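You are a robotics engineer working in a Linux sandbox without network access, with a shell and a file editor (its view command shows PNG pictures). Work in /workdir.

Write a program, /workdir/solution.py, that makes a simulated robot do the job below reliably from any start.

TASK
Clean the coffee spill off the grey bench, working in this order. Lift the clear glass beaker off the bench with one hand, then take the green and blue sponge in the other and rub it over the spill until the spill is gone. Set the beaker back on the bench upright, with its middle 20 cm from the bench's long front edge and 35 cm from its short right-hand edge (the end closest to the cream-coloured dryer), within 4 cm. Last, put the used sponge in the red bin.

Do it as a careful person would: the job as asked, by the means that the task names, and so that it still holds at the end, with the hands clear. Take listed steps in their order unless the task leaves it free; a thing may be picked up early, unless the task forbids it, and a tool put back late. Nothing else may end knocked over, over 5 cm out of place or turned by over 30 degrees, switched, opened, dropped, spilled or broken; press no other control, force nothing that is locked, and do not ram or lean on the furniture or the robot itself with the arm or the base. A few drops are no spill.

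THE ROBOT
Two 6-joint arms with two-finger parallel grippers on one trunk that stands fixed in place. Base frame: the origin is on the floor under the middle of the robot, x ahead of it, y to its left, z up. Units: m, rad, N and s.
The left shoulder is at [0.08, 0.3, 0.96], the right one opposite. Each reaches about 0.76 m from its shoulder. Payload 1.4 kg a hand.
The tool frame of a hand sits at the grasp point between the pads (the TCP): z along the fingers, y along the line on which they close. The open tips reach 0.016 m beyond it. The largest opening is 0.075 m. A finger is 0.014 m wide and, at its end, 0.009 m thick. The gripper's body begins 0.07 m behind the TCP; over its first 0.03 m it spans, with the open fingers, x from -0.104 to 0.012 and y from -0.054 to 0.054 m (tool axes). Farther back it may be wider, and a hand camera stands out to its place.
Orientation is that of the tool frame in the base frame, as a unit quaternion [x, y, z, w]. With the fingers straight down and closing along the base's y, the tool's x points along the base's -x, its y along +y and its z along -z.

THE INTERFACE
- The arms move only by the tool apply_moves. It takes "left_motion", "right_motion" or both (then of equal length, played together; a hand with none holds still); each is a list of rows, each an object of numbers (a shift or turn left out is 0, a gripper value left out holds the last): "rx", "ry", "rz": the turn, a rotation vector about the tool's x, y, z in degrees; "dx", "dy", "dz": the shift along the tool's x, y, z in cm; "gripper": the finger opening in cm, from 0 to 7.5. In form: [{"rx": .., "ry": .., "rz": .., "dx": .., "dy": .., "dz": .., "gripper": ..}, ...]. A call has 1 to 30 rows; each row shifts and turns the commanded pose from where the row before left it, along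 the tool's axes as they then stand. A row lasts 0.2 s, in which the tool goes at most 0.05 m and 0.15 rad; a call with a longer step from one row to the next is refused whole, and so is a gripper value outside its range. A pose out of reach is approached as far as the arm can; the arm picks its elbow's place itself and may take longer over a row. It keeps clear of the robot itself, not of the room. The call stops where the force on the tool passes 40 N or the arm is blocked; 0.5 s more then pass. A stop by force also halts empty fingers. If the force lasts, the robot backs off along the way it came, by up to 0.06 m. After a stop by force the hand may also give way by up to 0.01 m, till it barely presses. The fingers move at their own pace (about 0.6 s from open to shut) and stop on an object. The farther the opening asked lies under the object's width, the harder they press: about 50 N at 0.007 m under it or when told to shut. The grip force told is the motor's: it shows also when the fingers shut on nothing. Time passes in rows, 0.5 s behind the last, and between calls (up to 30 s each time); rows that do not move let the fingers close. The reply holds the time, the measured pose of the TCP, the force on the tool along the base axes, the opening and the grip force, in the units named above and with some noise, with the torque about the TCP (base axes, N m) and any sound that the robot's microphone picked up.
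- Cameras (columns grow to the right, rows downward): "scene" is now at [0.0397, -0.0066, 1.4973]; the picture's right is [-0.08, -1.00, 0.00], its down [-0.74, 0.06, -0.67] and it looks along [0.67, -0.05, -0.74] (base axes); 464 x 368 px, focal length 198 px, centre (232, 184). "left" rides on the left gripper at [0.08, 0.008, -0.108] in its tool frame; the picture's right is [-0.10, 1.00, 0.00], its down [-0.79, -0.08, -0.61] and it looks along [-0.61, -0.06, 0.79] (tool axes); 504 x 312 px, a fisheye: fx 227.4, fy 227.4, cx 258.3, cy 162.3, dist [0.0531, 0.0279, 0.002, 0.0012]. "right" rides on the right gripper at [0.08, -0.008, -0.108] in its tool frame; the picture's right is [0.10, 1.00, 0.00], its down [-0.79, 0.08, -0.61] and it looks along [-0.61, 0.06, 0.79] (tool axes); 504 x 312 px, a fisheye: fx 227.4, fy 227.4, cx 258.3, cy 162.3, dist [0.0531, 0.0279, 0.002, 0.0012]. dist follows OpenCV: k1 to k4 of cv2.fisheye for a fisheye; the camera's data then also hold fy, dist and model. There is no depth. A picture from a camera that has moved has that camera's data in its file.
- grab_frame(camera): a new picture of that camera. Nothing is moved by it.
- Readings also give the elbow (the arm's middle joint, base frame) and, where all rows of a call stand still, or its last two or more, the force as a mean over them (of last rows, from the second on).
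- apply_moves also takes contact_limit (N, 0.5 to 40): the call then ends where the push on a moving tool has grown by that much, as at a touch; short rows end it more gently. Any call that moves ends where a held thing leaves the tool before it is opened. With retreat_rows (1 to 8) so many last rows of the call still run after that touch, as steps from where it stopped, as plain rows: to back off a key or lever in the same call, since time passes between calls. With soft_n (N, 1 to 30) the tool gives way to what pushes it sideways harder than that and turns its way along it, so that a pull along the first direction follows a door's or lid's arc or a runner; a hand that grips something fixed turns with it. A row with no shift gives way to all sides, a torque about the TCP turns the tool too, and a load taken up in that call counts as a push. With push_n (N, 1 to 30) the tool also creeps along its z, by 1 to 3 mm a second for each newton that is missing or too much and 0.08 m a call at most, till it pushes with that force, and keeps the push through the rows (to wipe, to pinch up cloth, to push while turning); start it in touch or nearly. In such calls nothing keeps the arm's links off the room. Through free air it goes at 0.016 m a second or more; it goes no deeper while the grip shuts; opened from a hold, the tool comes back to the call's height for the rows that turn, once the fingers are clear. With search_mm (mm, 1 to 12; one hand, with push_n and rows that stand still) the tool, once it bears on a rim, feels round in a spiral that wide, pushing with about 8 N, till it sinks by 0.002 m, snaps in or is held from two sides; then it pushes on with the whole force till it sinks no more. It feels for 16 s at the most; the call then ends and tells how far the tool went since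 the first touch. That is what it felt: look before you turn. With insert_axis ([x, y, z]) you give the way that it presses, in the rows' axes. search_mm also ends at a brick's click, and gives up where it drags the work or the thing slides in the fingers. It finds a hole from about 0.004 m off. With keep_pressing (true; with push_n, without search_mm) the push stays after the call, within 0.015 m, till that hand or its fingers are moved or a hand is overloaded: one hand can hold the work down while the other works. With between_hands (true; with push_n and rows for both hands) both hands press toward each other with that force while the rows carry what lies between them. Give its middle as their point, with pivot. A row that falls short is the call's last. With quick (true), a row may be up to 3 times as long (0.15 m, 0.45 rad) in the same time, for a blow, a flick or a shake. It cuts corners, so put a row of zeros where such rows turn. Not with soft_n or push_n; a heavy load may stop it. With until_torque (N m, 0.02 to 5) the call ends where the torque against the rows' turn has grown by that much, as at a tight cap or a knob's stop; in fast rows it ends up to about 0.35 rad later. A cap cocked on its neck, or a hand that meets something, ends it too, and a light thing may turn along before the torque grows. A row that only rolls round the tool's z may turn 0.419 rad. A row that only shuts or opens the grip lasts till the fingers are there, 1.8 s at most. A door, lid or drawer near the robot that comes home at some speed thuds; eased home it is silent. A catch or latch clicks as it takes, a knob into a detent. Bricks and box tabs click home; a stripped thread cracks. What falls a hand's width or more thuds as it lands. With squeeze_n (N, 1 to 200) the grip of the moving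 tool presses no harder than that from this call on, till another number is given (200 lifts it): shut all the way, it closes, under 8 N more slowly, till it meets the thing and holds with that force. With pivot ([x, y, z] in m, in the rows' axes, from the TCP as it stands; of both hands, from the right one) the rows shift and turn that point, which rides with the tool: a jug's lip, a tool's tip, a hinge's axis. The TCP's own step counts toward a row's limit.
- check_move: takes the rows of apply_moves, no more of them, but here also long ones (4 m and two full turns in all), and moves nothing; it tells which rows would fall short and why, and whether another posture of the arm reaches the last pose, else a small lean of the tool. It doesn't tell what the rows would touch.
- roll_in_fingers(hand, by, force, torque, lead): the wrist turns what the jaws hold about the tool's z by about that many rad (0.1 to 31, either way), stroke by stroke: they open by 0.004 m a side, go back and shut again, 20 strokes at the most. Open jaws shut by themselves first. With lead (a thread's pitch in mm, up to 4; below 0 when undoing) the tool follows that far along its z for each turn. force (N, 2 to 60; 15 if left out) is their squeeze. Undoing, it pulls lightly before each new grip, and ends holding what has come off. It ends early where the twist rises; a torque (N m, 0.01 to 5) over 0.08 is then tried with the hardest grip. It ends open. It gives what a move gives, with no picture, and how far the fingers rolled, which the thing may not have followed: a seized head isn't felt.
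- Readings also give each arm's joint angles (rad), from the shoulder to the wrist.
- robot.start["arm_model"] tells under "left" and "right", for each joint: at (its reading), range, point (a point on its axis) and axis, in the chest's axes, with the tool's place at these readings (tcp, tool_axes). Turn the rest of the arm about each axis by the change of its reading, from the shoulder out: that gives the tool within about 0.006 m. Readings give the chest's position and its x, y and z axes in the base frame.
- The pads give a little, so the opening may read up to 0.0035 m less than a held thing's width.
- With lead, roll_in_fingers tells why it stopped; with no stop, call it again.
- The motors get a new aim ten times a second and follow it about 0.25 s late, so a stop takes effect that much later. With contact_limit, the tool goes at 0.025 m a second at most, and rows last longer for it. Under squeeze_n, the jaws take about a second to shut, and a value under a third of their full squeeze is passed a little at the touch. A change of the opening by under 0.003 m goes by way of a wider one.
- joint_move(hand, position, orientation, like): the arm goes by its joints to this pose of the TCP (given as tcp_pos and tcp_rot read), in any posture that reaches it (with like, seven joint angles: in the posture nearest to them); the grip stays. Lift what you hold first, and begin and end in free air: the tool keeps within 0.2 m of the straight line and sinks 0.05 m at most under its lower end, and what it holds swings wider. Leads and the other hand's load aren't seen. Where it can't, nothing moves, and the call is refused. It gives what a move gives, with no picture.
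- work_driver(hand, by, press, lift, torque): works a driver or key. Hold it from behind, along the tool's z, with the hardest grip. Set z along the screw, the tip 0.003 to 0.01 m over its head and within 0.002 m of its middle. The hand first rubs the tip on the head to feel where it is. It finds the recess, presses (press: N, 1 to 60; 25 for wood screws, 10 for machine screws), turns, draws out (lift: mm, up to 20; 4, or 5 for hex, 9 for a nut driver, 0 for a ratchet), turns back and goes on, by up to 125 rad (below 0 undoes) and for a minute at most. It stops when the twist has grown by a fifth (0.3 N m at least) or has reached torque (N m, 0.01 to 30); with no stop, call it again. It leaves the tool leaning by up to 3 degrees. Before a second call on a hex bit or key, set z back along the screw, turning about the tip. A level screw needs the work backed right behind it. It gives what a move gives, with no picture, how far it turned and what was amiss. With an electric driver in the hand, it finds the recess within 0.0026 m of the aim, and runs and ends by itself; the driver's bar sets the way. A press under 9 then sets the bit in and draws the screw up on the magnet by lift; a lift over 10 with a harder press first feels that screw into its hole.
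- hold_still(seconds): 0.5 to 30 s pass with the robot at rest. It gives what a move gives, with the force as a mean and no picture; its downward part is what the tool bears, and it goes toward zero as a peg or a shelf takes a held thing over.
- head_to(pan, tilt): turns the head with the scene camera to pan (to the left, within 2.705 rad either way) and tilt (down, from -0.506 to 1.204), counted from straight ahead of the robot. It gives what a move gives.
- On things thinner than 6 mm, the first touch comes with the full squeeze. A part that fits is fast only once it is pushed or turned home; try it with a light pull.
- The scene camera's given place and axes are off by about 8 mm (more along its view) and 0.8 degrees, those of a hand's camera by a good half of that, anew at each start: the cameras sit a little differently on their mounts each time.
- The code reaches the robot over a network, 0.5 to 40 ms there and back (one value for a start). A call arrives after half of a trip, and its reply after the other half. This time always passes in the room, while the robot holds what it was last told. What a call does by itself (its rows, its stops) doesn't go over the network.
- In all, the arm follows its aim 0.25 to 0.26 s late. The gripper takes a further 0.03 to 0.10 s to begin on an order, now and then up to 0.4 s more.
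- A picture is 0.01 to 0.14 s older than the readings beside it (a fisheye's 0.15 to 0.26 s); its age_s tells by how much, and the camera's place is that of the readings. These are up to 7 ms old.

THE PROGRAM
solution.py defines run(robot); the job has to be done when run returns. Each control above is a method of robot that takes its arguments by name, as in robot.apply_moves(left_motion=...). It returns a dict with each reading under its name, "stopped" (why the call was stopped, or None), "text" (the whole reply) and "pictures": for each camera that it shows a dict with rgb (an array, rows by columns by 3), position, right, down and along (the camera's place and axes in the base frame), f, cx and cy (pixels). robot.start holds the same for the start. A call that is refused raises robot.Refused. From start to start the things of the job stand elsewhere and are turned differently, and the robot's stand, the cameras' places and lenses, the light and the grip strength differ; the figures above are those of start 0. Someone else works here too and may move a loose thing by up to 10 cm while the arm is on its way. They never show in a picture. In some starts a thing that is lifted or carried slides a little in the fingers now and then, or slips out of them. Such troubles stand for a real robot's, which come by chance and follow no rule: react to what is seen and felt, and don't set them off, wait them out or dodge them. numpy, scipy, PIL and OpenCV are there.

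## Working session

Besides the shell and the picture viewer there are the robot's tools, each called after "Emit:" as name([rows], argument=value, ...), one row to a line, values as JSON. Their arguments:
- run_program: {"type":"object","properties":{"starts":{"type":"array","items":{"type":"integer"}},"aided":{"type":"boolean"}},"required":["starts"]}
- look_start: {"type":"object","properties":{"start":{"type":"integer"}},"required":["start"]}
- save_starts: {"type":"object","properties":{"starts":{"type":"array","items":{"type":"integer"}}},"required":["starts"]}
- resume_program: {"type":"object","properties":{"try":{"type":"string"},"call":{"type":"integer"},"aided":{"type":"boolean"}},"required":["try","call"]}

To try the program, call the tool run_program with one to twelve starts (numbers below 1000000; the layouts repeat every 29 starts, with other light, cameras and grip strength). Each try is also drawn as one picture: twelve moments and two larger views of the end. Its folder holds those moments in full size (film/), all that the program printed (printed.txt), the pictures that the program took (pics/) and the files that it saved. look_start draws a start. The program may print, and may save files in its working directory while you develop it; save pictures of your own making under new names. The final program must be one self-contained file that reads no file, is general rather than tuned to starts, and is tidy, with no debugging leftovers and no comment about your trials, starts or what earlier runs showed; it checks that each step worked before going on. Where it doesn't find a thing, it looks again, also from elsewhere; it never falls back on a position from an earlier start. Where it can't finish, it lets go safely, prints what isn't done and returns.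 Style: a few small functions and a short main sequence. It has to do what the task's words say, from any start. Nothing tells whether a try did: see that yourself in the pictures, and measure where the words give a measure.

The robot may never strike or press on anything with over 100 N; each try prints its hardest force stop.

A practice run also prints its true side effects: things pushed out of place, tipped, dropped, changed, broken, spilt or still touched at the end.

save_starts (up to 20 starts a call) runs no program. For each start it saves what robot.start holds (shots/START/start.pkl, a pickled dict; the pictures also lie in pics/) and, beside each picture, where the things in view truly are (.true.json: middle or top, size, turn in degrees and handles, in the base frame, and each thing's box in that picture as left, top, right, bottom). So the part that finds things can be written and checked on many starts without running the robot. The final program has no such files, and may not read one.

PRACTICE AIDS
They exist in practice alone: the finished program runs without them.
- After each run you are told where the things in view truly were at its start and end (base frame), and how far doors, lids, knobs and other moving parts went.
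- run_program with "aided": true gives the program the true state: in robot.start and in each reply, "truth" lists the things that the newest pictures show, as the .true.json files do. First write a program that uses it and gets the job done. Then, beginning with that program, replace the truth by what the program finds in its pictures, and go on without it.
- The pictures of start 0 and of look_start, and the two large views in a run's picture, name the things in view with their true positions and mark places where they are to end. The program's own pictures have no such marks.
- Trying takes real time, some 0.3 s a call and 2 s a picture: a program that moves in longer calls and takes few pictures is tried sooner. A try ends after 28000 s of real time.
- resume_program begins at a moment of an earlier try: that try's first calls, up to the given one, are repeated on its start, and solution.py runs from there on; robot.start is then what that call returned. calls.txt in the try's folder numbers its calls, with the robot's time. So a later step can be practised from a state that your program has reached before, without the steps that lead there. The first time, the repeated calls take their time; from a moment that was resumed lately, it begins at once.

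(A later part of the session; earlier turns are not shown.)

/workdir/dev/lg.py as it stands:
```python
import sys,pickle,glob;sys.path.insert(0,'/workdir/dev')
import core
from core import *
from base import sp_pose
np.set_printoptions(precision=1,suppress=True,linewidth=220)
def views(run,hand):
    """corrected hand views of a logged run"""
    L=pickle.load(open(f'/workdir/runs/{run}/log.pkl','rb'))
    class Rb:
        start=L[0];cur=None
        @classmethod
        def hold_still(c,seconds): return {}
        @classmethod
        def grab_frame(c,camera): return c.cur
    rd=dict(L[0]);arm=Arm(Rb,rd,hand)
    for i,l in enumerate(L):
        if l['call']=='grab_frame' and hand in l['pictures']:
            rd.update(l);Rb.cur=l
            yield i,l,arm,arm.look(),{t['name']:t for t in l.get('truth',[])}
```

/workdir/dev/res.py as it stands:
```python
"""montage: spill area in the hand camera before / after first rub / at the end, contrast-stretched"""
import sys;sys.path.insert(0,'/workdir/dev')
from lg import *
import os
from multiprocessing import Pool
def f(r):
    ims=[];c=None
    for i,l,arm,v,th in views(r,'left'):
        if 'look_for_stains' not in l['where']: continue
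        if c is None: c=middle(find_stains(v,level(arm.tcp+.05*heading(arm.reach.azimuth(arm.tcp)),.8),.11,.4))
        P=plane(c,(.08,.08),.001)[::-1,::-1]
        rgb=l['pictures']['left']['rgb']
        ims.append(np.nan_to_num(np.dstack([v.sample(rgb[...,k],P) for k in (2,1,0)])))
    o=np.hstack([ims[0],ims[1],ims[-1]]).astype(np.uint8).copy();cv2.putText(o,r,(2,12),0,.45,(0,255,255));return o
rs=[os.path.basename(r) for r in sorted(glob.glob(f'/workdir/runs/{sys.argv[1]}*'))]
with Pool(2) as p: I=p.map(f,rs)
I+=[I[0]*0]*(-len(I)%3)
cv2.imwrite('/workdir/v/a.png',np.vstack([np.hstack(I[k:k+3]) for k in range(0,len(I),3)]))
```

```bash
cd /workdir; sed -n 1,470p dev/core.py
```

```text
"""Lift the beaker, sponge up the coffee, set the beaker on its mark and put the sponge in the red bin.

The right hand holds the beaker by its rim and the left hand works the sponge. The scene camera finds
the things roughly, the hand cameras find them exactly. Lengths are in metres, angles in degrees, and
the place of a thing is [x, y, z, yaw].
"""

from collections import namedtuple

import cv2
import numpy as np
from scipy import ndimage, optimize, spatial
from scipy.spatial.transform import Rotation

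BENCH = 0.80
FROM_FRONT, FROM_RIGHT = 0.20, 0.35
RIM_RADIUS, FOOT_RADIUS = 0.0335, 0.023
BEAKER = np.array([0.070, 0.070, 0.094])
SPONGE = np.array([0.090, 0.060, 0.032])
SCOURER = 0.008
BIN = np.array([0.140, 0.100, 0.050])
BOTTLE = np.array([0.110, 0.110, 0.230])
UP = np.array([0.0, 0.0, 1.0])
LIFT, HOLD_UP = 0.047, 0.07  # the glass is carried low, and held higher during the wiping
HEAD_TILT = 0.9
OPEN, PINCH_OPENING = 0.075, 0.04
UNUSED_REACH = 0.02  # an almost straight arm is not steady

# Tool frame: the hand camera's place and line of sight, the outline of a finger as that camera sees it (y from the jaw's
# face), and points on the open fingers, the gripper's body, the wrist and the camera.
CAMERA, SIGHT = np.array([0.08, 0, -0.108]), np.array([-0.61, 0, 0.79])
FINGER = np.array([[-25.5, 0, -10.3], [-8.2, 0, 12.8], [4, 0, 16.4], [4, 3.4, 18.7], [6, 7, -10.5], [8, 14.7, -35.3]]) / 1000
HAND = np.array(
    [(x, side * y, 0.016 - 0.086 * k) for k in np.linspace(0, 1, 6) for side in (-1, 1)
     for x in (0.004 + 0.004 * k, -0.012 - 0.058 * k) for y in (0.0375, 0.043 + 0.022 * k)]
    + [(x, y, z) for x in (-0.104, -0.046, 0.012) for y in (-0.06, 0, 0.06) for z in (-0.07, -0.1)]
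    + [(x, y, z) for x in (-0.1, -0.02) for y in (-0.04, 0.04) for z in (-0.15, -0.2, -0.25)]
    + [(x, y, z) for x in (0.065, 0.1) for y in (-0.025, 0.025) for z in (-0.128, -0.093)])

# The TCP looks from the lookout, looks again from the hover and then goes down to the point.
Approach = namedtuple("Approach", "lookout hover point axes tilt jaws")
# What a hand holds: how the hand stood when it took it, its middle in the tool frame, and the bench's height for that hand.
Hold = namedtuple("Hold", "tilt point axes width offset bench")


class Trouble(Exception):
    """A step did not work and may be tried again."""


# ---------------------------------------------------------------- geometry

def heading(angle):
    angle = np.radians(angle)
    return np.stack([np.cos(angle), np.sin(angle), 0 * angle], -1)


def turn(angle):
    return Rotation.from_rotvec(np.multiply.outer(np.radians(angle), UP)).as_matrix()


def orient(azimuth, tilt, roll=0):
    """Tool axes with the fingers tilted from straight down toward the azimuth."""
    angles = np.stack(np.broadcast_arrays(azimuth, 180.0 - tilt, roll), -1)
    return Rotation.from_euler("ZYZ", angles, degrees=True).as_matrix()


def level(point, height):
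    return np.array([point[0], point[1], height])


def apart(a, b):
    return np.hypot(a[0] - b[0], a[1] - b[1])


def displacement(a, b):
    return apart(a, b) + 0.04 * abs(np.sin(np.radians(a[3] - b[3])))


def middle(points):
    return (points.min(0) + points.max(0)) / 2


def combinations(*ranges):
    return [grid.ravel() for grid in np.meshgrid(*ranges)]


def plane(centre, half, step, height=BENCH):
    xs, ys = (c + step * np.arange(-round(h / step), round(h / step) + 1) for c, h in zip(centre, half))
    return np.stack(np.broadcast_arrays(xs[:, None], ys, height), -1)


def box_points(size, low=0.001, rounding=0.006):
    arc = heading(np.arange(11.25, 360, 22.5))
    outline = np.sign(arc) * (size / 2 - rounding) + rounding * arc
    return np.concatenate([outline + UP * low, outline + UP * size[2]])


def clearance(points, axes, bench, obstacles):
    """Room between the hand and the bench or the boxes (place, size) on it, for many poses."""
    hand = points[:, None] + HAND @ axes.transpose(0, 2, 1)
    room = hand[..., 2].min(1) - bench
    for place, size in obstacles:
        local = (hand - level(place, bench)) @ turn(place[3])
        room = np.minimum(room, (np.abs(local) - size * [0.5, 0.5, 1]).max(2).min(1))
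    return room


# ---------------------------------------------------------------- seeing

class View:
    """A picture with its camera model, in log colours relative to the grey of the bench."""

    def __init__(self, picture):
        self.position = np.array(picture["position"], float)
        self.axes = np.array([picture[name] for name in ("right", "down", "along")], float)
        self.focal = np.array([picture["f"], picture.get("fy", picture["f"])])
        self.centre = np.array([picture["cx"], picture["cy"]]) - 0.5
        self.angles = np.linspace(0, 1.5, 1500)
        self.radii = np.tan(self.angles)
        if "dist" in picture:
            self.radii = self.angles * np.polyval([*picture["dist"][::-1], 1], self.angles ** 2)
        colour = np.log(picture["rgb"].astype(np.float32) + 6)
        ground = self.on_plane(pixels_of(np.ones(colour.shape[:2])))
        grey = colour.reshape(-1, 3)
        plain = np.ptp(grey, axis=1) < 0.35
        ahead = plain & (np.abs(ground[:, :2] - [0.55, 0]) < [0.25, 0.4]).all(1)
        grey = grey[ahead if ahead.sum() > 2000 else plain]
        colour -= np.median(grey[grey[:, 1] >= np.median(grey[:, 1])], axis=0)
        self.light = colour.mean(2)
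        self.red, self.blue = colour[..., 0] - colour[..., 1], colour[..., 2] - colour[..., 1]

    def pixels(self, points):
        local = (points - self.position) @ self.axes.T
        off = np.maximum(np.hypot(local[..., 0], local[..., 1]), 1e-9)
        scale = np.interp(np.arctan2(off, local[..., 2]), self.angles, self.radii) / off
        return self.centre + self.focal * local[..., :2] * scale[..., None]

    def rays(self, pixels):
        flat = (pixels - self.centre) / self.focal
        off = np.maximum(np.linalg.norm(flat, axis=-1, keepdims=True), 1e-9)
        angle = np.interp(off, self.radii, self.angles)
        return np.concatenate([flat / off * np.sin(angle), np.cos(angle)], -1) @ self.axes

    def on_plane(self, pixels, height=BENCH):
        rays = self.rays(pixels)
        return self.position + rays * (height - self.position[2]) / np.minimum(rays[..., 2:], -1e-3)

    def sample(self, image, points):
        return read_pixels(image, self.pixels(points))

    def mask(self, colour):
        red, blue, light = (cv2.GaussianBlur(a, (0, 0), 0.6) for a in (self.red, self.blue, self.light))
        return {
            "green": (red < -0.2) & (blue < -0.1) & (blue < 0.35 * red) & (light > -1.7),
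            "blue": (blue > 0.14) & (red < 0.05) & (light > -1.3),
            "red": (red > 0.55) & (blue > -0.55 * red),
            "deep red": (red > 0.85) & (blue > -0.55 * red),
            "orange": (red > 0.35) & (blue < -0.5) & (blue < -0.7 * red) & (light + red > -0.2),
            "brown": (red > 0.2) & (blue < -0.25) & (blue < -0.7 * red) & (light + red < -0.2),
        }[colour]


def read_pixels(image, pixels):
    return cv2.remap(image.astype(np.float32), pixels.astype(np.float32), None, cv2.INTER_LINEAR, borderValue=np.nan)


def pixels_of(mask):
    return np.argwhere(mask)[:, ::-1].astype(float)


def blobs(mask, least):
    labels, count = ndimage.label(mask, np.ones((3, 3)))
    sizes = np.bincount(labels.ravel())
    return [labels == k for k in sorted(range(1, count + 1), key=lambda k: -sizes[k]) if sizes[k] >= least]


def on_bench(point, depth=0.95):
    return 0.1 < point[0] < depth and abs(point[1]) < 0.6


def outside(points, corners):
    """Signed distance of points from the convex hull of the corners."""
    sides = spatial.ConvexHull(corners, qhull_options="QJ").equations
    return (points @ sides[:, :2].T + sides[:, 2]).max(1)


def fit_outline(view, parts, covering, spot, near):
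    """Fit (mask, model points) pairs by their outlines; gives the misfit in pixels and the place.

    The model may reach on behind covering things and the picture's border. A close view comes with the place
    near which the thing is expected, and gives its height too.
    """
    look = view.rays(pixels_of(parts[0][0]).mean(0))
    across = np.linalg.svd(look[None])[2][1:]
    covering = ndimage.binary_opening(covering & ~parts[0][0], np.ones((3, 3)))
    covering = ndimage.binary_dilation(covering, np.ones((3, 3)), iterations=3, border_value=1)

    def flatten(rays):
        return view.focal[0] * rays @ across.T / np.maximum(rays @ look, 0.02)[:, None]

    outlines, free = [], []
    for mask, _ in parts:
        rim = mask & ~ndimage.binary_erosion(mask)
        outline = flatten(view.rays(pixels_of(rim)))
        convex = outside(outline, outline) > -2
        outlines.append(outline[convex])
        free.extend(~covering[rim][convex])

    def misfit(place):
        gaps = 0.45 + np.concatenate([outside(outline, flatten(model @ turn(place[3]).T + place[:3] - view.position))
                                      for outline, (_, model) in zip(outlines, parts)])
        return np.where(free, gaps, np.maximum(gaps, 0))

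    starts = [[*spot[:2], BENCH, yaw] for yaw in (0, 45, 90, 135)] + ([] if near is None else [near])
    spread = [1, 1, 0.0002] if near is None else [0.02, 0.02, 0.012]

    def costs(place):
        return np.append(np.arcsinh(misfit(place)) * np.sqrt(20 / len(free)), (place - starts[-1])[:3] / spread)

    fits = [optimize.least_squares(costs, start, x_scale=[0.003, 0.003, 0.003, 3], max_nfev=40) for start in starts]
    place = min(fits, key=lambda fit: fit.cost).x
    return np.minimum(np.abs(misfit(place)), 4).sum() / sum(free) if np.mean(free) > 0.25 else np.inf, place


def best_fit(fits, limit):
    error, place = min(fits, key=lambda fit: fit[0], default=(np.inf, None))
    return place if error < limit else None


def find_sponge(view, near=None):
    """The place of the sponge: green side up, or else blue side up."""
    green, blue = view.mask("green"), view.mask("blue")
    for upper, seam in ((green, SPONGE[2] - SCOURER), (blue, SCOURER)):
        fits = []
        for whole in blobs(ndimage.binary_closing(green | blue, iterations=2), 60):
            spot = view.on_plane(pixels_of(whole), BENCH + SPONGE[2] / 2)
            top = blobs(whole & upper, whole.sum() / 4)
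            if top and (whole & blue).sum() > 3 and on_bench(spot.mean(0), 0.76) and np.ptp(spot, axis=0).max() > 0.05:
                parts = [(whole, box_points(SPONGE)), (top[0], box_points(SPONGE, seam))]
                fits.append(fit_outline(view, parts, view.light < -0.6, np.median(spot, axis=0), near))
        place = best_fit(fits, 1.0 if near is None else 2.0)
        if place is not None:
            return place


def find_bin(view, near=None):
    covering = (view.light < -0.6) | (view.light > 0.25) | view.mask("green") | view.mask("blue")
    fits = []
    for colour in ("red", "deep red"):  # the bin's glow tints pale things beside it
        for whole in blobs(ndimage.binary_closing(view.mask(colour)), 150):
            spot = view.on_plane(pixels_of(whole), BENCH + BIN[2] / 2)
            if on_bench(np.median(spot, axis=0)) and np.ptp(spot, axis=0).max() > 0.07:
                fits.append(fit_outline(view, [(whole, box_points(BIN))], covering, np.median(spot, axis=0), near))
    return best_fit(fits, 1.2)


def find_bottle(view):
    for blob in blobs(ndimage.binary_opening(view.mask("orange")), 100):
        spot = view.on_plane(pixels_of(blob))
        foot = spot[np.linalg.norm(spot - view.position, axis=1).argmin()]
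        if on_bench(foot):
            azimuth = np.degrees(np.arctan2(*(foot - view.position)[1::-1]))
            return np.append(foot + 0.035 * heading(azimuth), 0)


def find_spill(view):
    """Points of the bench that the coffee covers."""
    bottle = ndimage.binary_dilation(ndimage.binary_opening(view.mask("orange"), iterations=2), iterations=3)
    for blob in blobs(view.mask("brown") & ~bottle, 30):
        spot = view.on_plane(pixels_of(blob))
        if on_bench(spot.mean(0)) and 0.04 < np.ptp(spot, axis=0).max() < 0.2:
            return spot


def find_stains(view, centre, radius, least):
    """Points near the centre that are browner than the bench around them by the given amount."""
    points = plane(centre, [radius + 0.02] * 2, 0.002, centre[2])
    distance = np.linalg.norm(points - centre, axis=-1)
    red, blue = (view.sample(cv2.GaussianBlur(channel, (0, 0), 1.5), points) for channel in (view.red, view.blue))
    red, blue = (np.nan_to_num(tint - np.nanmedian(tint[distance > radius])) for tint in (red, blue))
    stained = (red - blue > least) & (blue < -0.5 * red) & (distance < radius)
    return points[ndimage.binary_opening(stained, np.ones((2, 2)))]


def find_filled_bin(view):
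    """The bin's place, if something that is not red fills a good part of its mouth."""
    place = find_bin(view)
    if place is not None:
        mouth = plane((0, 0), BIN[:2] / 2 - 0.018, 0.004, 0.045) @ turn(place[3]).T + place[:3]
        return place if np.mean(view.sample(view.red, mouth) < 0.2) > 0.25 else None


def ring_scores(view, centre, half, step, height, radius, gap):
    """For each point of a level grid, how much of a dark ring is drawn around it."""
    pad = int(np.ceil((radius + gap) / step)) + 1
    points = plane(centre, np.add(half, pad * step), step, height)
    light = view.sample(view.light, points)

    def at(shift):
        i, j = np.round(shift[:2] / step).astype(int) + pad
        return light[i:i + light.shape[0] - 2 * pad, j:j + light.shape[1] - 2 * pad]

    dips = (np.minimum(at(way * (radius - gap)), at(way * (radius + gap))) - at(way * radius)
            for way in heading(np.arange(0, 360, 10.0)))
    return points[pad:-pad, pad:-pad], sum(np.clip(np.nan_to_num(dip) / 0.15, -1, 1) for dip in dips) / 36


def find_beaker(view, near=None):
    """The place of the upright beaker, from the dark rings of its foot and its rim; anywhere, or finely near a place."""
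    close = near is not None
    centre, half, step, gap = (near, (0.12, 0.12), 0.001, 0.0045) if close else ((0.48, -0.08), (0.36, 0.52), 0.002, 0.0075)
    best, place = 0.6, None
    for rise in np.arange(-0.014, 0.017, 0.002) if close else [0]:
        feet, foot = ring_scores(view, centre, half, step, BENCH + 0.002 + rise, FOOT_RADIUS, gap + 0.001)
        _, rim = ring_scores(view, centre, half, step, BENCH + BEAKER[2] + rise, RIM_RADIUS, gap)
        foot = np.maximum(foot, 0)  # glare may hide the foot
        score = rim + ndimage.maximum_filter(foot, 5) if close else foot + ndimage.maximum_filter(rim, 3)
        if score.max() > best:
            best, place = score.max(), np.array([*feet.reshape(-1, 3)[score.argmax(), :2], BENCH + rise, 0])
    return place


def find_edge(view, inside, outward, span):
    """Distance from a point of the bench to the first long straight edge in the outward direction."""
    steps = np.arange(0.04, 0.7, 0.002)
    shares = []
    for azimuth in outward + np.arange(-3, 3.1, 1.0):
        points = inside + steps[:, None, None] * heading(azimuth) + np.arange(*span, 0.002)[:, None] * heading(azimuth + 90)
        flat = np.stack([view.sample(channel, points) for channel in (view.light, view.red, view.blue)])
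        across, along = (np.linalg.norm(ndimage.gaussian_filter(flat, (0, 1, 3), order), axis=0) for order in ((0, 1, 0), (0, 0, 1)))
        edge = np.nan_to_num(across - 3 * along)
        crest = (edge >= ndimage.maximum_filter1d(edge, 3, axis=0)) & (edge > 0.008)
        shares.append(ndimage.maximum_filter1d(crest.astype(float), 3, axis=0).mean(1))
    share = np.max(shares, axis=0)
    peaks = np.flatnonzero((share > 0.65) & (share >= ndimage.maximum_filter1d(share, 5)))
    return steps[peaks[0]] if len(peaks) else None


def find_mark(view, inside):
    """Where the beaker belongs, measured from the bench's front and right-hand edges."""
    front, right = find_edge(view, inside, 180, (-0.3, 0.2)), find_edge(view, inside, -90, (-0.15, 0.25))
    if front and right:
        return inside + [FROM_FRONT - front, FROM_RIGHT - right, 0]


def find_lean(view, expected):
    """The turn that squares a hand camera's view with the room, most of whose straight lines follow the base axes."""
    ends = cv2.createLineSegmentDetector().detect(np.clip(70 * (view.light + 2.6), 0, 255).astype(np.uint8))[0]
    ends = np.reshape([] if ends is None else ends, (-1, 2, 2)).astype(float)
    column, row = (ends.mean(1) - view.centre).T
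    length = np.linalg.norm(ends[:, 0] - ends[:, 1], axis=1)
    on_gripper = (np.abs(column) < 175) & (row > 0.9 * np.maximum(np.abs(column) - 70, 0) - 37)
    used = (length > 10) & ~on_gripper & (np.hypot(column, row) < 250)
    normals = np.cross(view.rays(ends[used, 0]), view.rays(ends[used, 1]))
    normals /= np.linalg.norm(normals, axis=1, keepdims=True)
    lean = expected
    for step, count, blur in ((0.02, 8, 0.03), (0.005, 4, 0.017)):
        turns = lean + np.stack(combinations(*[step * np.arange(-count, count + 1)] * 3), -1)
        off = np.abs(Rotation.from_rotvec(turns).as_matrix() @ normals.T).min(1)
        score = (np.exp(-(off / blur) ** 2) @ length[used] + 1) * np.exp(-((turns - expected) ** 2).sum(1) / 0.3 ** 2)
        lean = turns[score.argmax()]
    return lean


def finger_scores(view, arm, offsets):
    """How well the open fingers match the picture if the camera sits off its given place by each offset."""
    line = np.concatenate([np.linspace(a, b, 7)[1:] for a, b in zip(FINGER, FINGER[1:])]).reshape(-1, 6, 3) + [0, arm.width / 2, 0]
    score = 0
    for side in (1, -1):
        points = arm.tcp + (line * [1, side, 1]) @ arm.axes.T
        normal = np.diff(view.pixels(points), axis=1).reshape(-1, 2)[:, ::-1] * [side, -side]
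        normal *= 1.5 / np.linalg.norm(normal, axis=1, keepdims=True)
        pixels = view.pixels(points[:, :-1].reshape(-1, 3) - (offsets @ arm.axes.T)[:, None])
        contrast = read_pixels(view.light, pixels + normal) - read_pixels(view.light, pixels - normal)
        score = score + np.tanh(contrast / 0.4).mean(1)
    return score


# ---------------------------------------------------------------- moving

class Reach:
    """Closed-form kinematics of one arm, to tell which poses it can take."""

    def __init__(self, model, chest):
        used = [0, 1, 3, 4, 5, 6]
        point = np.array(model["point"])[used] + chest
        tcp, tool = np.array(model["tcp"]) + chest, np.array(model["tool_axes"]).T
        wrist = point[5] + tool[:, 2] * ((point[4] - point[5]) @ tool[:, 2])
        self.foot = level(point[0], point[1, 2])
        self.shoulder = np.linalg.norm(point[1] - self.foot)
        self.links = np.linalg.norm(np.diff([*point[1:4], wrist], axis=0), axis=1)
        self.wrist = (wrist - tcp) @ tool
        self.limits = np.array(model["range"])[used]
        self.limits[1:4] += (self.joints(tcp, tool)[0] - np.array(model["at"])[used])[1:4, None]
        self.limits[4] -= np.pi / 2
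        self.lean = np.zeros(3)  # turn from the hand as it is read to the hand as it is, with the arm pointing ahead

    def as_read(self, points, axes):
        """The axes to command, so that the hand truly takes the given ones."""
        swing = turn(self.azimuth(points))
        return Rotation.from_rotvec(-swing @ self.lean).as_matrix() @ axes

    def joints(self, points, axes):
        wrist = points + axes @ self.wrist - self.foot
        yaw = np.arctan2(wrist[..., 1], wrist[..., 0])
        side = np.einsum("...i,...ij->...j", heading(np.degrees(yaw) + 90), axes)
        dip = np.arctan2(-axes[..., 2, 2], (axes[..., 2] * heading(np.degrees(yaw))).sum(-1))
        upper, fore, hand = self.links
        x = np.hypot(wrist[..., 0], wrist[..., 1]) - self.shoulder - hand * np.cos(dip)
        z = wrist[..., 2] + hand * np.sin(dip)
        elbow = np.arccos(np.clip((x * x + z * z - upper ** 2 - fore ** 2) / (2 * upper * fore), -1, 1))
        shoulder = -np.arctan2(z, x) - np.arctan2(fore * np.sin(elbow), upper + fore * np.cos(elbow))
        angles = [yaw, shoulder, elbow, dip - shoulder - elbow,
                  np.arcsin(np.clip(side[..., 2], -1, 1)), np.arctan2(side[..., 0], side[..., 1])]
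        return np.stack(angles, -1), upper + fore - UNUSED_REACH - np.hypot(x, z)

    def slack(self, points, axes):
        """Roughly how far the poses lie inside the arm's reach and its joints' ranges, and off the robot's body."""
        angles, stretch = self.joints(points, self.as_read(points, axes))
        room = np.minimum(angles - self.limits[:, 0], self.limits[:, 1] - angles)
        off_shoulder = self.radius(points + axes @ CAMERA) - 0.085
        off_stand = points[..., 0] - 0.205 + np.maximum(points[..., 2] - 0.88, 0)
        return np.minimum(np.min([stretch, 0.15 * room[..., [1, 3, 4, 5]].min(-1), off_shoulder], axis=0), off_stand)

    def nearest(self, point, axes):
        """The point, drawn in toward the shoulder if the arm cannot stretch that far."""
        for _ in range(4):
            point = point + min(self.joints(point, axes)[1], 0) * heading(self.azimuth(point))
        return point

    def path(self, start, end, shares):
        """Points on the line from start to end, pushed outward where it would graze the shoulder."""
        points = start + shares[:, None] * (end - start)
        wanted = np.minimum(np.interp(shares, [0, 1], [self.radius(start), self.radius(end)]), 0.28)
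        return points + np.maximum(wanted - self.radius(points), 0)[:, None] * heading(self.azimuth(points))

    def radius(self, points):
        return np.linalg.norm((points - self.foot)[..., :2], axis=-1)

    def azimuth(self, points):
        return np.degrees(np.arctan2(points[..., 1] - self.foot[1], points[..., 0] - self.foot[0]))


class Arm:
    """One arm with its gripper and camera. It keeps track of the commanded pose, which rows are relative to."""

    def __init__(self, robot, readings, side):
        self.robot, self.readings, self.side = robot, readings, side
        self.reach = Reach(robot.start["arm_model"][side], np.array(robot.start["chest position"]))
        self.aim, self.aim_axes = self.tcp, self.axes
        self.hold = None
        view = View(robot.start["pictures"][side])
        shifts = np.stack(combinations(np.arange(-12, 13), np.arange(-12, 13), np.arange(-20, 21, 2)), -1) / 1000
        self.mounts = shifts @ view.axes @ self.axes  # places where the camera may truly sit, from its given one
        self.mount_scores = finger_scores(view, self, self.mounts) - ((shifts / [0.025, 0.025, 0.044]) ** 2).sum(1)

    @property
    def tcp(self):
        return np.array(self.readings[self.side + "_tcp_pos"])

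    @property
    def axes(self):
        return Rotation.from_quat(self.readings[self.side + "_tcp_rot"]).as_matrix()

    @property
    def width(self):
        return self.readings[self.side + "_gripper_width"]

    def grips(self):
        """Whether the jaws are shut on something, and have not slid to its edge since they took it."""
```

```bash
cd /workdir; sed -n 471,960p dev/core.py
```

```text
        least = self.hold.width / 2 if self.hold else 0.003
        return self.width > least and self.readings[self.side + "_grasp_force"] > 2

    def play(self, rows, **options):
        for first in range(0, len(rows), 30):
            try:
                reply = self.robot.apply_moves(**{self.side + "_motion": rows[first:first + 30]}, **options)
            except self.robot.Refused as refusal:
                reply = {"stopped": str(refusal)}
            self.readings.update(reply)
            if reply["stopped"] or "out of reach" in reply["text"]:
                missed = np.linalg.norm(self.aim - self.tcp)
                self.aim, self.aim_axes = self.tcp, self.axes
                if reply["stopped"] or missed > 0.03:
                    raise Trouble(reply["stopped"] or f"the {self.side} hand fell short of its aim")
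        if self.hold and not self.grips():
            raise Trouble(f"the {self.side} hand has lost what it held")

    def go(self, point, axes=None, step=0.03, jaws=None, legs=1):
        """Move to the point and turn to the axes, easing each leg in and out so that the soft arm does not swing."""
        axes = self.aim_axes if axes is None else self.reach.as_read(point, axes)
        start, point = self.aim, self.reach.nearest(point, axes)
        length = 10 * np.linalg.norm(np.diff(self.reach.path(start, point, np.linspace(0, 1, 11)), axis=0), axis=1).max()
        swing = Rotation.from_matrix(self.aim_axes.T @ axes).as_rotvec()
        bend = np.abs(self.reach.joints(point, axes)[0] - self.reach.joints(start, self.aim_axes)[0])[2]
        count = int(1.3 * max(length / step, np.linalg.norm(swing) / min(4 * step, 0.12), bend / 0.1) / legs) + 4
        for leg in range(legs):
            shares = (leg + np.sin(np.linspace(0, np.pi / 2, count + 1)) ** 2) / legs
            rows = []
            for aim, share in zip(self.reach.path(start, point, shares[1:]), np.diff(shares)):
                values = [*(100 * (aim - self.aim) @ self.aim_axes), *np.degrees(share * swing)]
                rows.append(dict(zip(("dx", "dy", "dz", "rx", "ry", "rz"), values)))
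                self.aim, self.aim_axes = aim, self.aim_axes @ Rotation.from_rotvec(share * swing).as_matrix()
            if jaws:
                rows[0]["gripper"] = 100 * jaws
            self.play(rows)

    def settle(self, point, within):
        """Shift the command until the soft arm has got to the point."""
        for gain in (1, 0.8, 0.6, 0.6):
            if np.linalg.norm(point - self.tcp) < within:
                break
            self.go(self.aim + gain * (point - self.tcp), step=0.01)
            if self.tcp[2] - max(point[2], self.aim[2]) > 0.02:
                raise Trouble(f"something is in the way of the {self.side} hand")
        if np.linalg.norm(point - self.tcp) > within + 0.012:
            raise Trouble(f"the {self.side} hand does not get to its place")

    def renew_aim(self):
        """Command the aim anew as a whole pose, since a stop leaves it known only roughly."""
        try:
            self.readings.update(self.robot.joint_move(
                hand=self.side, position=list(self.aim), orientation=list(Rotation.from_matrix(self.aim_axes).as_quat()),
                like=self.readings[self.side + "_joint angles"]))
        except self.robot.Refused as refusal:
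            print(refusal)

    def rise(self, height):
        if self.tcp[2] < height - 0.015:
            self.go(level(self.aim, height), step=0.02)

    def pause(self, seconds):
        self.readings.update(self.robot.hold_still(seconds=seconds))

    def set_jaws(self, width, **options):
        self.play([{"gripper": 100 * width}, {}, {}], **options)

    def release(self, width=OPEN):
        self.hold = None
        self.set_jaws(width)

    def look(self):
        """A hand camera view, shifted by where the open fingers appear and turned square with the room."""
        self.pause(0.5)
        view = View(self.robot.grab_frame(camera=self.side)["pictures"][self.side])
        if not self.hold:
            self.mount_scores += finger_scores(view, self, self.mounts)
        view.position += self.axes @ self.mounts[self.mount_scores.argmax()]
        swing = turn(self.reach.azimuth(self.tcp))
        lean = find_lean(view, swing @ self.reach.lean)
        self.reach.lean, square = lean @ swing, Rotation.from_rotvec(lean)
        view.position, view.axes = self.tcp + square.apply(view.position - self.tcp), square.apply(view.axes)
        return view

    def spot(self, find, near):
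        """The place of a thing in the hand camera's view: from here, or else from higher up and from either side."""
        here, place = self.aim, find(self.look(), near)
        for side in (0, -1, 1):
            if place is None:
                self.go(here + 0.04 * UP, step=0.02)
                self.go(self.aim + 0.035 * heading(self.reach.azimuth(here) + 180 + 60 * side), step=0.02)
                place = find(self.look(), near)
                self.go(here + 0.04 * UP, step=0.02)
        if place is None:
            raise Trouble(f"the {self.side} hand's camera does not show what it went for")
        return place

    def choose(self, cost, axes, stops, bench, obstacles, room=0.02):
        """Index of the cheapest pose, among those that are reachable and clear at all of the stops."""
        slack = np.min([self.reach.slack(points, axes) for points in stops], axis=0)
        clear = np.min([clearance(points, axes, bench, obstacles) for points in stops], axis=0)
        swing = Rotation.from_matrix(self.aim_axes.T @ axes).magnitude()
        best = np.argmin(cost + 0.2 * swing + 500 * np.maximum(0.006 - slack, 0) + 200 * np.maximum(room - clear, 0))
        if slack[best] < -0.02 or clear[best] < -0.005:
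            raise Trouble(f"no free pose within reach of the {self.side} arm")
        return best

    def carry(self, spot, lift, obstacles):
        """Bring the held thing over the spot, checking the grip on the way; gives the TCP position that sets it down."""
        swing = np.arange(-90, 91, 10.0)
        axes = orient(self.reach.azimuth(spot) + swing, self.hold.tilt)
        points = spot - axes @ self.hold.offset
        points[:, 2] = self.hold.point[2]
        best = self.choose((swing / 45) ** 2, axes, [points + lift / 2 * UP], self.hold.bench, obstacles)
        self.go(points[best] + lift * UP, axes=axes[best], step=0.02, legs=int(apart(points[best], self.aim) / 0.05) + 1)
        return points[best]

    def take(self, approach, place, size, squeeze):
        """Go down from the hover, close the jaws and note how the thing lies in the hand."""
        self.settle(approach.point, 0.003)
        self.set_jaws(0, squeeze_n=squeeze)
        if not self.grips():
            raise Trouble(f"the {self.side} fingers closed on nothing")
        offset = (place[:3] + UP * size[2] / 2 - self.tcp) @ approach.axes
        self.hold = Hold(approach.tilt, self.tcp, approach.axes, self.width, offset, place[2])

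    def put_down(self, point, opening):
        """From above the point, ease the held thing onto the bench, let go and lift the hand clear."""
        self.go(point + 0.02 * UP, step=0.015)
        self.go(level(self.aim + point - self.tcp, point[2] + 0.02), step=0.01)
        self.go(level(self.aim, point[2] - 0.012), step=0.006)
        self.release(opening)
        self.go(self.aim + 0.09 * UP, step=0.015)


# ---------------------------------------------------------------- planning

def plan_pinch(arm, beaker, mark, obstacles):
    """Pinch of the beaker's rim, tilted just enough that the mark can be reached too."""
    swing, side, tilt = combinations(np.arange(-90, 91, 10.0), [-1, 1], np.arange(25, 43, 2.5))
    azimuth, height = arm.reach.azimuth(beaker) + swing, BEAKER[2] - 0.025
    axes = orient(azimuth, tilt)
    wall = beaker[:3] + RIM_RADIUS * side[:, None] * axes[..., 1]
    points = wall + height * UP + np.interp(tilt, [25, 42.5], [-0.0035, 0.005])[:, None] * heading(azimuth)
    hovers = wall + (BEAKER[2] + 0.03) * UP - 0.021 * heading(azimuth)
    lookouts = beaker[:3] + UP * BEAKER[2] / 2 - axes @ [0.025, 0, 0.1]
    at_mark = arm.reach.slack(mark + (height + LIFT / 2) * UP, orient(arm.reach.azimuth(mark), tilt))
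    cost = tilt / 10 + (swing / 60) ** 2 - 0.1 * side + 500 * np.maximum(-at_mark, 0)
    best = arm.choose(cost, axes, [points, hovers, lookouts], beaker[2], obstacles, 0.03)
    return Approach(lookouts[best], hovers[best], points[best], axes[best], tilt[best], PINCH_OPENING)


def plan_sponge_grip(arm, sponge, spill, obstacles):
    """Grip across the sponge; the farther the spill, the more tilted and the nearer to the sponge's end."""
    flip, tilt = combinations([0, 180], np.arange(30, 48.1, 1.5))
    behind = np.interp(tilt, [30, 45], [0.015, 0.038])[:, None]
    axes = orient(sponge[3] + flip, tilt)
    points = sponge[:3] + 0.027 * UP - behind * heading(sponge[3] + flip)
    lookouts = sponge[:3] + UP * SPONGE[2] / 2 - axes @ [0.018, 0, 0.075]
    azimuth = arm.reach.azimuth(middle(spill))
    far_side = spill[(spill @ heading(azimuth)).argmax()] + 0.027 * UP
    at_spill = arm.reach.slack(far_side - (behind + 0.025) * heading(azimuth), orient(azimuth, tilt))
    cost = tilt / 10 + 200 * np.maximum(0.004 - at_spill, 0)
    best = arm.choose(cost, axes, [points, lookouts + 0.02 * UP], sponge[2], obstacles, 0.008)
    return Approach(lookouts[best], points[best] + 0.03 * UP, points[best], axes[best], tilt[best], OPEN)


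def plan_strokes(stains, axes, hold):
    """Sideways strokes over the stains, first over their near side and then over their far side."""
    across = axes[:, 1]
    ahead = np.cross(across, UP)
    along, sideways = stains @ ahead, stains @ across
    lanes = np.sort([along.min() + 0.025, along.max() - 0.02]) if np.ptp(along) > 0.045 else [along.mean()] * 2
    ends = middle(sideways) + np.array([-1, 1]) * max(np.ptp(sideways) / 2 + 0.005, 0.035)
    path = [(lanes[0], ends.mean())] + [(lane, end) for lane in lanes for end in [*ends, *ends]] + [(lanes[1], ends.mean())]
    return np.array([level(a * ahead + b * across - axes @ hold.offset, hold.point[2]) for a, b in path])


def plan_drop(arm, bin_place, obstacles):
    """Pose that leaves the held sponge the most room in the bin's mouth, as low and as level as may be."""
    swing, tilt, roll = combinations(np.arange(-90, 91, 7.5), np.arange(25, 86, 5.0), np.arange(-75, 76, 7.5))
    axes = orient(arm.reach.azimuth(bin_place) + swing, tilt, roll)
    sponge_axes = turn(bin_place[3]).T @ axes @ orient(0, arm.hold.tilt).T
    extent = np.abs(sponge_axes) @ (SPONGE / 2 - 0.006) + 0.006
    margin = BIN[:2] / 2 - 0.003 - extent[:, :2]
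    fitting = np.flatnonzero(margin.min(1) > 0.004)
    k, long_share, short_share, height = combinations(fitting, [0, 1], [0, 1], np.arange(0.055, 0.11, 0.005))
    nearer = np.sign((arm.reach.foot - bin_place[:3]) @ turn(bin_place[3]))[:2]
    shift = np.maximum(margin[k] - 0.011, 0) * np.c_[long_share, short_share] * nearer
    points = bin_place[:3] + np.c_[shift, height] @ turn(bin_place[3]).T - axes[k] @ arm.hold.offset
    cost = (-200 * np.minimum(margin[k] - np.abs(shift), 0.017).sum(1) + 30 * height + 2.4 * axes[k, 2, 1] ** 2
            + 2 * sponge_axes[k, 2, 0] ** 2 + 80 * np.maximum(0.015 - arm.reach.slack(points, axes[k]), 0))
    rise = np.maximum(BIN[2] + 0.02 + extent[k, 2] - height, 0.01)
    likely = np.argsort(cost)[:5000]
    cost, points, axes, tilt = cost[likely], points[likely], axes[k[likely]], tilt[k[likely]]
    hovers = points + rise[likely, None] * UP
    lookouts = hovers + 0.02 * UP - 0.06 * (axes @ SIGHT) * [1, 1, 0]
    best = arm.choose(cost, axes, [points, hovers, lookouts], bin_place[2], [(bin_place, BIN), *obstacles], 0.012)
    return Approach(lookouts[best], hovers[best], points[best], axes[best], tilt[best], None)


# ---------------------------------------------------------------- the job

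class Job:
    """The steps of the job, each of which raises Trouble if it did not work and can then be run again."""

    def __init__(self, robot):
        self.robot = robot
        readings = dict(robot.start)
        self.left, self.right = Arm(robot, readings, "left"), Arm(robot, readings, "right")
        self.spill = self.mark = self.wet = None
        self.shift = np.zeros(4)  # from places in the scene camera's view to places that the hands work with
        self.things = {}

    def views(self):
        """Views of the bench: from the head, then with the head turned, then from above by each free hand."""
        yield View(self.robot.grab_frame(camera="scene")["pictures"]["scene"])
        for pan in (-0.3, 0.3):
            self.robot.head_to(pan=pan, tilt=HEAD_TILT)
            view = View(self.robot.grab_frame(camera="scene")["pictures"]["scene"])
            self.robot.head_to(pan=0, tilt=HEAD_TILT)
            yield view
        for arm in (self.left, self.right):
            if not arm.hold:
                point = np.array([0.42, arm.reach.foot[1] / 2, 1.04])
                arm.go(point, axes=orient(arm.reach.azimuth(point), 25), step=0.04)
                view = arm.look()
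                view.position -= self.shift[:3]
                self.park(arm)
                yield view

    def search(self, name, find):
        for view in self.views():
            found = find(view)
            if found is not None:
                self.note_obstacles(view)
                return found
        raise Trouble(f"{name} was not found")

    def note_obstacles(self, view):
        for name, place, size in (("bin", find_bin(view), BIN), ("bottle", find_bottle(view), BOTTLE)):
            if place is not None:
                self.things[name] = place + self.shift, size

    def obstacles(self, *but):
        return [thing for name, thing in self.things.items() if name not in but]

    def park(self, arm):
        """Take an empty hand out to its side, clear of the work and of the scene camera's view."""
        point = np.array([0.2, np.sign(arm.reach.foot[1]) * 0.58, 0.98])
        arm.rise(0.95)
        arm.go(point, axes=orient(arm.reach.azimuth(point), 15), step=0.04, jaws=OPEN)

    def close_in(self, arm, place, plan, find):
        """Go to just above a thing, looking after each move, until it lies where the hand expects it."""
        near = False
        for _ in range(8):
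            approach = plan(place)
            if near:
                arm.go(approach.hover, axes=approach.axes, step=0.02, jaws=approach.jaws)
                arm.settle(approach.hover, 0.006)
            else:
                if approach.lookout[2] < 0.92:
                    arm.go(level(approach.lookout, 0.93), axes=approach.axes)
                arm.go(approach.lookout, axes=approach.axes)
            expected, place = place, arm.spot(find, place)
            if near and displacement(place, expected) < 0.009:
                return place, approach._replace(point=approach.point + (place - expected)[:3])
            near = displacement(place, expected) < 0.03
        raise Trouble("the thing does not stay in its place")

    def survey(self):
        self.robot.head_to(pan=0, tilt=HEAD_TILT)
        self.park(self.left)
        self.park(self.right)
        self.spill = self.search("the spill", find_spill)
        self.mark = self.search("the bench's corner", lambda view: find_mark(view, middle(self.spill)))

    def lift_beaker(self):
        arm = self.right
        if arm.hold:
            return
        self.things.pop("beaker", None)
        seen = self.search("the beaker", find_beaker)

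        def find(view, near):
            place = find_beaker(view, near)
            if place is not None:
                if apart(place, seen) > 0.045:
                    raise Trouble("the beaker has been moved")
                self.shift[:2] = (place - seen)[:2]
            return place

        beaker, approach = self.close_in(
            arm, seen + self.shift, lambda place: plan_pinch(arm, place, self.mark + self.shift[:3], self.obstacles()), find)
        arm.take(approach, beaker, BEAKER, squeeze=25)
        arm.go(arm.aim + (LIFT + 0.01) * UP, step=0.012)

    def carry_beaker(self, ahead, left):
        """Carry the beaker to a spot measured from its mark; gives the TCP position that sets it down there."""
        return self.right.carry(self.mark + self.shift[:3] + [ahead, left, 0], LIFT, self.obstacles())

    def take_sponge(self):
        arm = self.left
        if arm.hold:
            return
        sponge, approach = self.close_in(
            arm, self.search("the sponge", find_sponge) + self.shift,
            lambda place: plan_sponge_grip(arm, place, self.spill + self.shift[:3], self.obstacles()), find_sponge)
        arm.take(approach, sponge, SPONGE, squeeze=6)
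        arm.go(level(arm.aim, 0.91), step=0.015)

    def look_for_stains(self, centre, radius, least):
        arm = self.left
        azimuth = arm.reach.azimuth(centre)
        arm.go(level(centre - 0.04 * heading(azimuth), arm.hold.bench + 0.115), axes=orient(azimuth, 45), step=0.025)
        return find_stains(arm.look(), level(centre, arm.hold.bench), radius, least)

    def rub(self, stains, press):
        arm = self.left
        axes = orient(arm.reach.azimuth(middle(stains)), arm.hold.tilt)
        path = plan_strokes(stains, axes, arm.hold)
        arm.go(path[0] + 0.04 * UP, axes=axes, step=0.02)
        arm.go(path[0] + 0.012 * UP, step=0.02)
        lag = np.clip(arm.tcp[2] - arm.aim[2], 0, 0.012)
        for point in path:
            arm.go(point - (lag + press) * UP, step=0.02)
            if not self.right.grips():
                raise Trouble("the beaker has slipped out")
        arm.go(arm.aim + 0.07 * UP, step=0.02)

    def wipe(self):
        self.lift_beaker()
        self.right.go(self.carry_beaker(-0.1, -0.21) + HOLD_UP * UP, step=0.012)
        self.take_sponge()
        if self.wet is None:
            wet = self.look_for_stains(middle(self.spill) + self.shift[:3], 0.11, 0.4)
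            if len(wet) < 300:
                raise Trouble("the hand camera does not show the spill")
            self.wet = wet
        stains = self.wet
        for attempt in range(6):
            self.rub(stains, 0.012 + 0.002 * attempt)
            stains = self.look_for_stains(middle(self.wet), 0.085, 0.08)
            if len(stains) < 3:
                if attempt:
                    return
                stains = self.wet
        raise Trouble("some coffee is left")

    def clear_left_hand(self):
        self.take_sponge()
        self.left.carry(np.array([self.mark[0] - 0.06, 0.46, BENCH]), 0.085, self.obstacles())

    def set_beaker(self):
        arm = self.right
        self.clear_left_hand()
        self.lift_beaker()
        self.carry_beaker(-0.1, -0.02)
        arm.put_down(self.carry_beaker(0, 0), PINCH_OPENING)
        self.park(arm)
        beaker = self.search("the beaker", find_beaker)
        self.things["beaker"] = beaker + self.shift, BEAKER
        if apart(beaker, self.mark) > 0.02:
            raise Trouble("the beaker stands off its mark")

    def bin_sponge(self):
        arm = self.left
        if not arm.hold:
            if find_filled_bin(next(self.views())) is not None:
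                return
            self.clear_left_hand()
        _, approach = self.close_in(
            arm, self.search("the red bin", find_bin) + self.shift,
            lambda place: plan_drop(arm, place, self.obstacles("bin")), find_bin)
        arm.settle(approach.point, 0.005)
        arm.release()
        arm.go(arm.aim + 0.05 * UP, step=0.02)
        self.park(arm)
        self.search("the sponge in the bin", find_filled_bin)

    def back_off(self):
        """After a trouble: lift what is still held, and take empty hands away."""
        self.left.pause(1)
        for arm, opening in ((self.left, OPEN), (self.right, PINCH_OPENING)):
            if arm.hold and arm.grips():
                arm.go(level(arm.aim, max(arm.hold.point[2] + LIFT, arm.tcp[2])), step=0.015)
            else:
                slid, arm.hold = arm.hold and arm.width > 0.0012, None
                if slid:
                    arm.go(arm.aim - 0.02 * UP, step=0.008)
                arm.release(opening)
                self.park(arm)
            arm.renew_aim()
        if self.left.hold:
            self.clear_left_hand()

    def let_go(self):
        """Put what is still held back where it was taken, and take the hands away."""
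        for arm, opening in ((self.left, OPEN), (self.right, PINCH_OPENING)):
            if arm.hold:
                arm.go(arm.hold.point + LIFT * UP, axes=arm.hold.axes, step=0.02)
                arm.put_down(arm.hold.point, opening)
            self.park(arm)


def persist(job, step, tries=6):
    for attempt in range(tries):
        try:
            if attempt:
                job.back_off()
            step()
            return True
        except Trouble as trouble:
            print(f"{step.__name__}: {trouble}")
    return False


def run(robot):
    job = Job(robot)
    steps = [(job.survey, "finding the spill"), (job.wipe, "wiping up the spill"),
             (job.set_beaker, "setting the beaker on its mark"), (job.bin_sponge, "putting the sponge in the red bin")]
    while steps and persist(job, steps[0][0]):
        steps.pop(0)
    if steps:
        persist(job, job.let_go)
        print("Not done:", "; ".join(name for _, name in steps))
```

```bash
cd /workdir; grep -n -B14 -A22 "closed on nothing" runs/033_start78/log.txt | cut -c1-200; OMP_NUM_THREADS=1 python3 dev/res.py 033; ls runs/033_start78 runs/033_start78/pics
```

```text
32-       plan_sponge_grip [0.4136 0.1868 0.827 ] az 37 tilt 37.5 roll 0 slack 0.143
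33- 22 t 46.4 take_sponge>close_in>go l n25 tcp [0.4069 0.1853 0.9298] err [-3.  1. -0.] w 0.0750 g 0.0 F [-2.8, 2.8, -1.4] 
34- 23 t 47.9 take_sponge>close_in>go l n5 tcp [0.4113 0.1823 0.8906] err [ 2. -2.  4.] w 0.0750 g 0.1 F [0.5, 0.8, 2.5] 
35- 25 close_in>spot>look grab_frame {'camera': 'left'}
36-       find_lean [ 0.9  0.6 -2.9]
37-       find_sponge [ 0.4397  0.1919  0.8038 35.7469]
38-       plan_sponge_grip [0.4201 0.1777 0.8308] az 36 tilt 36.0 roll 0 slack 0.147
39- 26 t 51.5 take_sponge>close_in>go l n5 tcp [0.4185 0.1784 0.8632] err [-2.  1.  2.] w 0.0750 g 0.0 F [-1.8, 0.1, 1.0] 
40- 28 close_in>spot>look grab_frame {'camera': 'left'}
41-       find_lean [ 0.9  0.6 -3.2]
42-       find_sponge [ 0.4411  0.1932  0.8024 35.7949]
43- 29 t 55.8 take>settle>go l n8 tcp [0.4241 0.1775 0.8319] err [ 1. -1.  5.] w 0.0750 g 0.0 F [-1.5, -1.1, 2.8] 
44- 30 t 57.2 take>settle>go l n4 tcp [0.4228 0.1783 0.8292] err [ 2. -1.  4.] w 0.0750 g 0.0 F [-0.5, -1.1, 1.3] 
45- 31 t 59.7 take_sponge>take>set_jaws l n3 tcp [0.4233 0.1785 0.8283] err [ 2. -1.  3.] w 0.0516 g 0.1 F [-4.1, 1.0, 1.9] 
46:wipe: the left fingers closed on nothing
47- 33 t 63.0 back_off>release>set_jaws l n3 tcp [0.4233 0.1785 0.8284] err [ 2. -1.  4.] w 0.0750 g 0.1 F [-2.8, 1.2, 1.1] 
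48- 34 t 65.9 park>rise>go l n12 tcp [0.4201 0.1813 0.9438] err [-1.  2. -6.] w 0.0750 g 0.1 F [-0.1, -0.1, -1.8] 
49- 35 t 70.5 back_off>park>go l n20 tcp [0.2    0.579  0.9801] err [ 0. -1.  0.] w 0.0750 g 0.1 F [-1.3, -4.7, -3.3] 
50- 36 persist>back_off>renew_aim joint_move {'hand': 'left', 'position': [np.float64(0.2), np.float64(0.58), np.float64(0.98)], 'orientation': [np.float64(-0.5443286657828078), np.float64(0.827518484
51- 37 t 72.6 persist>back_off>go r n4 tcp [ 0.4707 -0.2705  0.9388] err [-3.  0. -3.] w 0.0115 g 22.4 F [1.8, 0.4, -0.4] 
52- 38 persist>back_off>renew_aim joint_move {'hand': 'right', 'position': [np.float64(0.47342804904327257), np.float64(-0.27093078189603054), np.float64(0.9413)], 'orientation': [np.float64(-0.016780
53- 39 t 74.9 carry_beaker>carry>go r n5 tcp [ 0.4718 -0.2706  0.9284] err [-2.  0.  3.] w 0.0115 g 21.8 F [0.5, 0.0, 0.7] 
54- 40 t 76.6 persist>wipe>go r n6 tcp [ 0.4695 -0.2708  0.94  ] err [-4.  0. -9.] w 0.0115 g 21.8 F [0.4, 0.0, -3.0] 
55- 41 take_sponge>search>views grab_frame {'camera': 'scene'}
56-       find_sponge [ 0.4412  0.2     0.8    35.7766]
57-       plan_sponge_grip [0.4156 0.1888 0.827 ] az 36 tilt 36.0 roll 0 slack 0.147
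58- 42 t 83.3 take_sponge>close_in>go l n25 tcp [0.4094 0.1872 0.9295] err [-2.  1. -1.] w 0.0750 g 0.0 F [-4.1, 2.8, -1.5] 
59- 43 t 84.8 take_sponge>close_in>go l n5 tcp [0.4124 0.1854 0.891 ] err [ 1. -0.  4.] w 0.0750 g 0.1 F [3.9, -1.5, 0.7] 
60- 45 close_in>spot>look grab_frame {'camera': 'left'}
61-       find_lean [ 0.9  0.6 -2.9]
62-       find_sponge [ 0.4404  0.192   0.8039 34.603 ]
63-       plan_sponge_grip [0.4205 0.1783 0.8309] az 35 tilt 36.0 roll 0 slack 0.148
64- 46 t 88.4 take_sponge>close_in>go l n5 tcp [0.4215 0.1782 0.8657] err [ 1. -0.  5.] w 0.0750 g 0.1 F [-1.0, 0.5, 1.5] 
65- 48 close_in>spot>look grab_frame {'camera': 'left'}
66-       find_lean [ 0.9  0.6 -2.6]
67-       find_sponge [ 0.4425  0.1923  0.802  34.9275]
68- 49 t 92.4 take>settle>go l n8 tcp [0.4243 0.1775 0.8295] err [ 3. -1.  5.] w 0.0750 g 0.1 F [0.1, 0.1, 1.5] 
runs/033_start78:
calls.txt
film
film.png
log.pkl
log.txt
pics
printed.txt
solution.py

runs/033_start78/pics:
000_left.json
000_left.png
000_right.json
000_right.png
000_scene.json
000_scene.png
008_scene.json
008_scene.png
009_scene.json
009_scene.png
010_scene.json
010_scene.png
014_right.json
014_right.png
018_right.json
018_right.png
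027_scene.json
027_scene.png
032_left.json
032_left.png
036_left.json
036_left.png
053_scene.json
053_scene.png
058_left.json
058_left.png
062_left.json
062_left.png
070_left.json
070_left.png
090_left.json
090_left.png
110_left.json
110_left.png
138_scene.json
138_scene.png
139_scene.json
139_scene.png
142_left.json
142_left.png
147_left.json
147_left.png
157_scene.json
157_scene.png
```

```bash
cd /workdir; grep -h "take_sponge>take>set_jaws" -A1 runs/03[23]_start*/log.txt | cut -c1-140 | grep -v '^--' | awk '{print $(NF-7),$(NF-6),$(NF-5),$(NF-4)}' | paste - - 
```

```text
w 0.0506 g 3.4	w 0.0454 g 4.4
w 0.0535 g 3.6	w 0.0500 g 4.3
w 0.0533 g 4.1	w 0.0500 g 4.2
w 0.0539 g 3.7	w 0.0536 g 2.9
w 0.0405 g 3.9	w 0.0371 g 3.6
w 0.0501 g 4.0	w 0.0502 g 3.3
w 0.0536 g 3.6	w 0.0498 g 3.9
w 0.0498 g 4.5	w 0.0497 g 3.7
w 0.0533 g 3.9	w 0.0511 g 4.5
w 0.0540 g 3.8	w 0.0505 g 4.2
w 0.0509 g 3.5	w 0.0479 g 3.2
w 0.0491 g 3.9	w 0.0451 g 4.0
w 0.0538 g 3.6	w 0.0503 g 4.1
w 0.0535 g 3.8	w 0.0501 g 4.5
w 0.0509 g 3.9	w 0.0476 g 4.5
w 0.0530 g 3.6	w 0.0530 g 3.0
w 0.0416 g 3.7	w 0.0383 g 4.2
w 0.0531 g 3.8	w 0.0498 g 3.7
w 0.0523 g 4.7	w 0.0522 g 3.4
w 0.0535 g 3.6	w 0.0502 g 3.8
w 0.0516 g 0.1	wipe: the left fingers closed on nothing wipe: the left
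w 0.0531 g 3.2	w 0.0501 g 4.2
w 0.0515 g 3.9	w 0.0483 g 4.1
w 0.0534 g 3.7	w 0.0501 g 4.0
w 0.0533 g 4.2	w 0.0481 g 5.1
```

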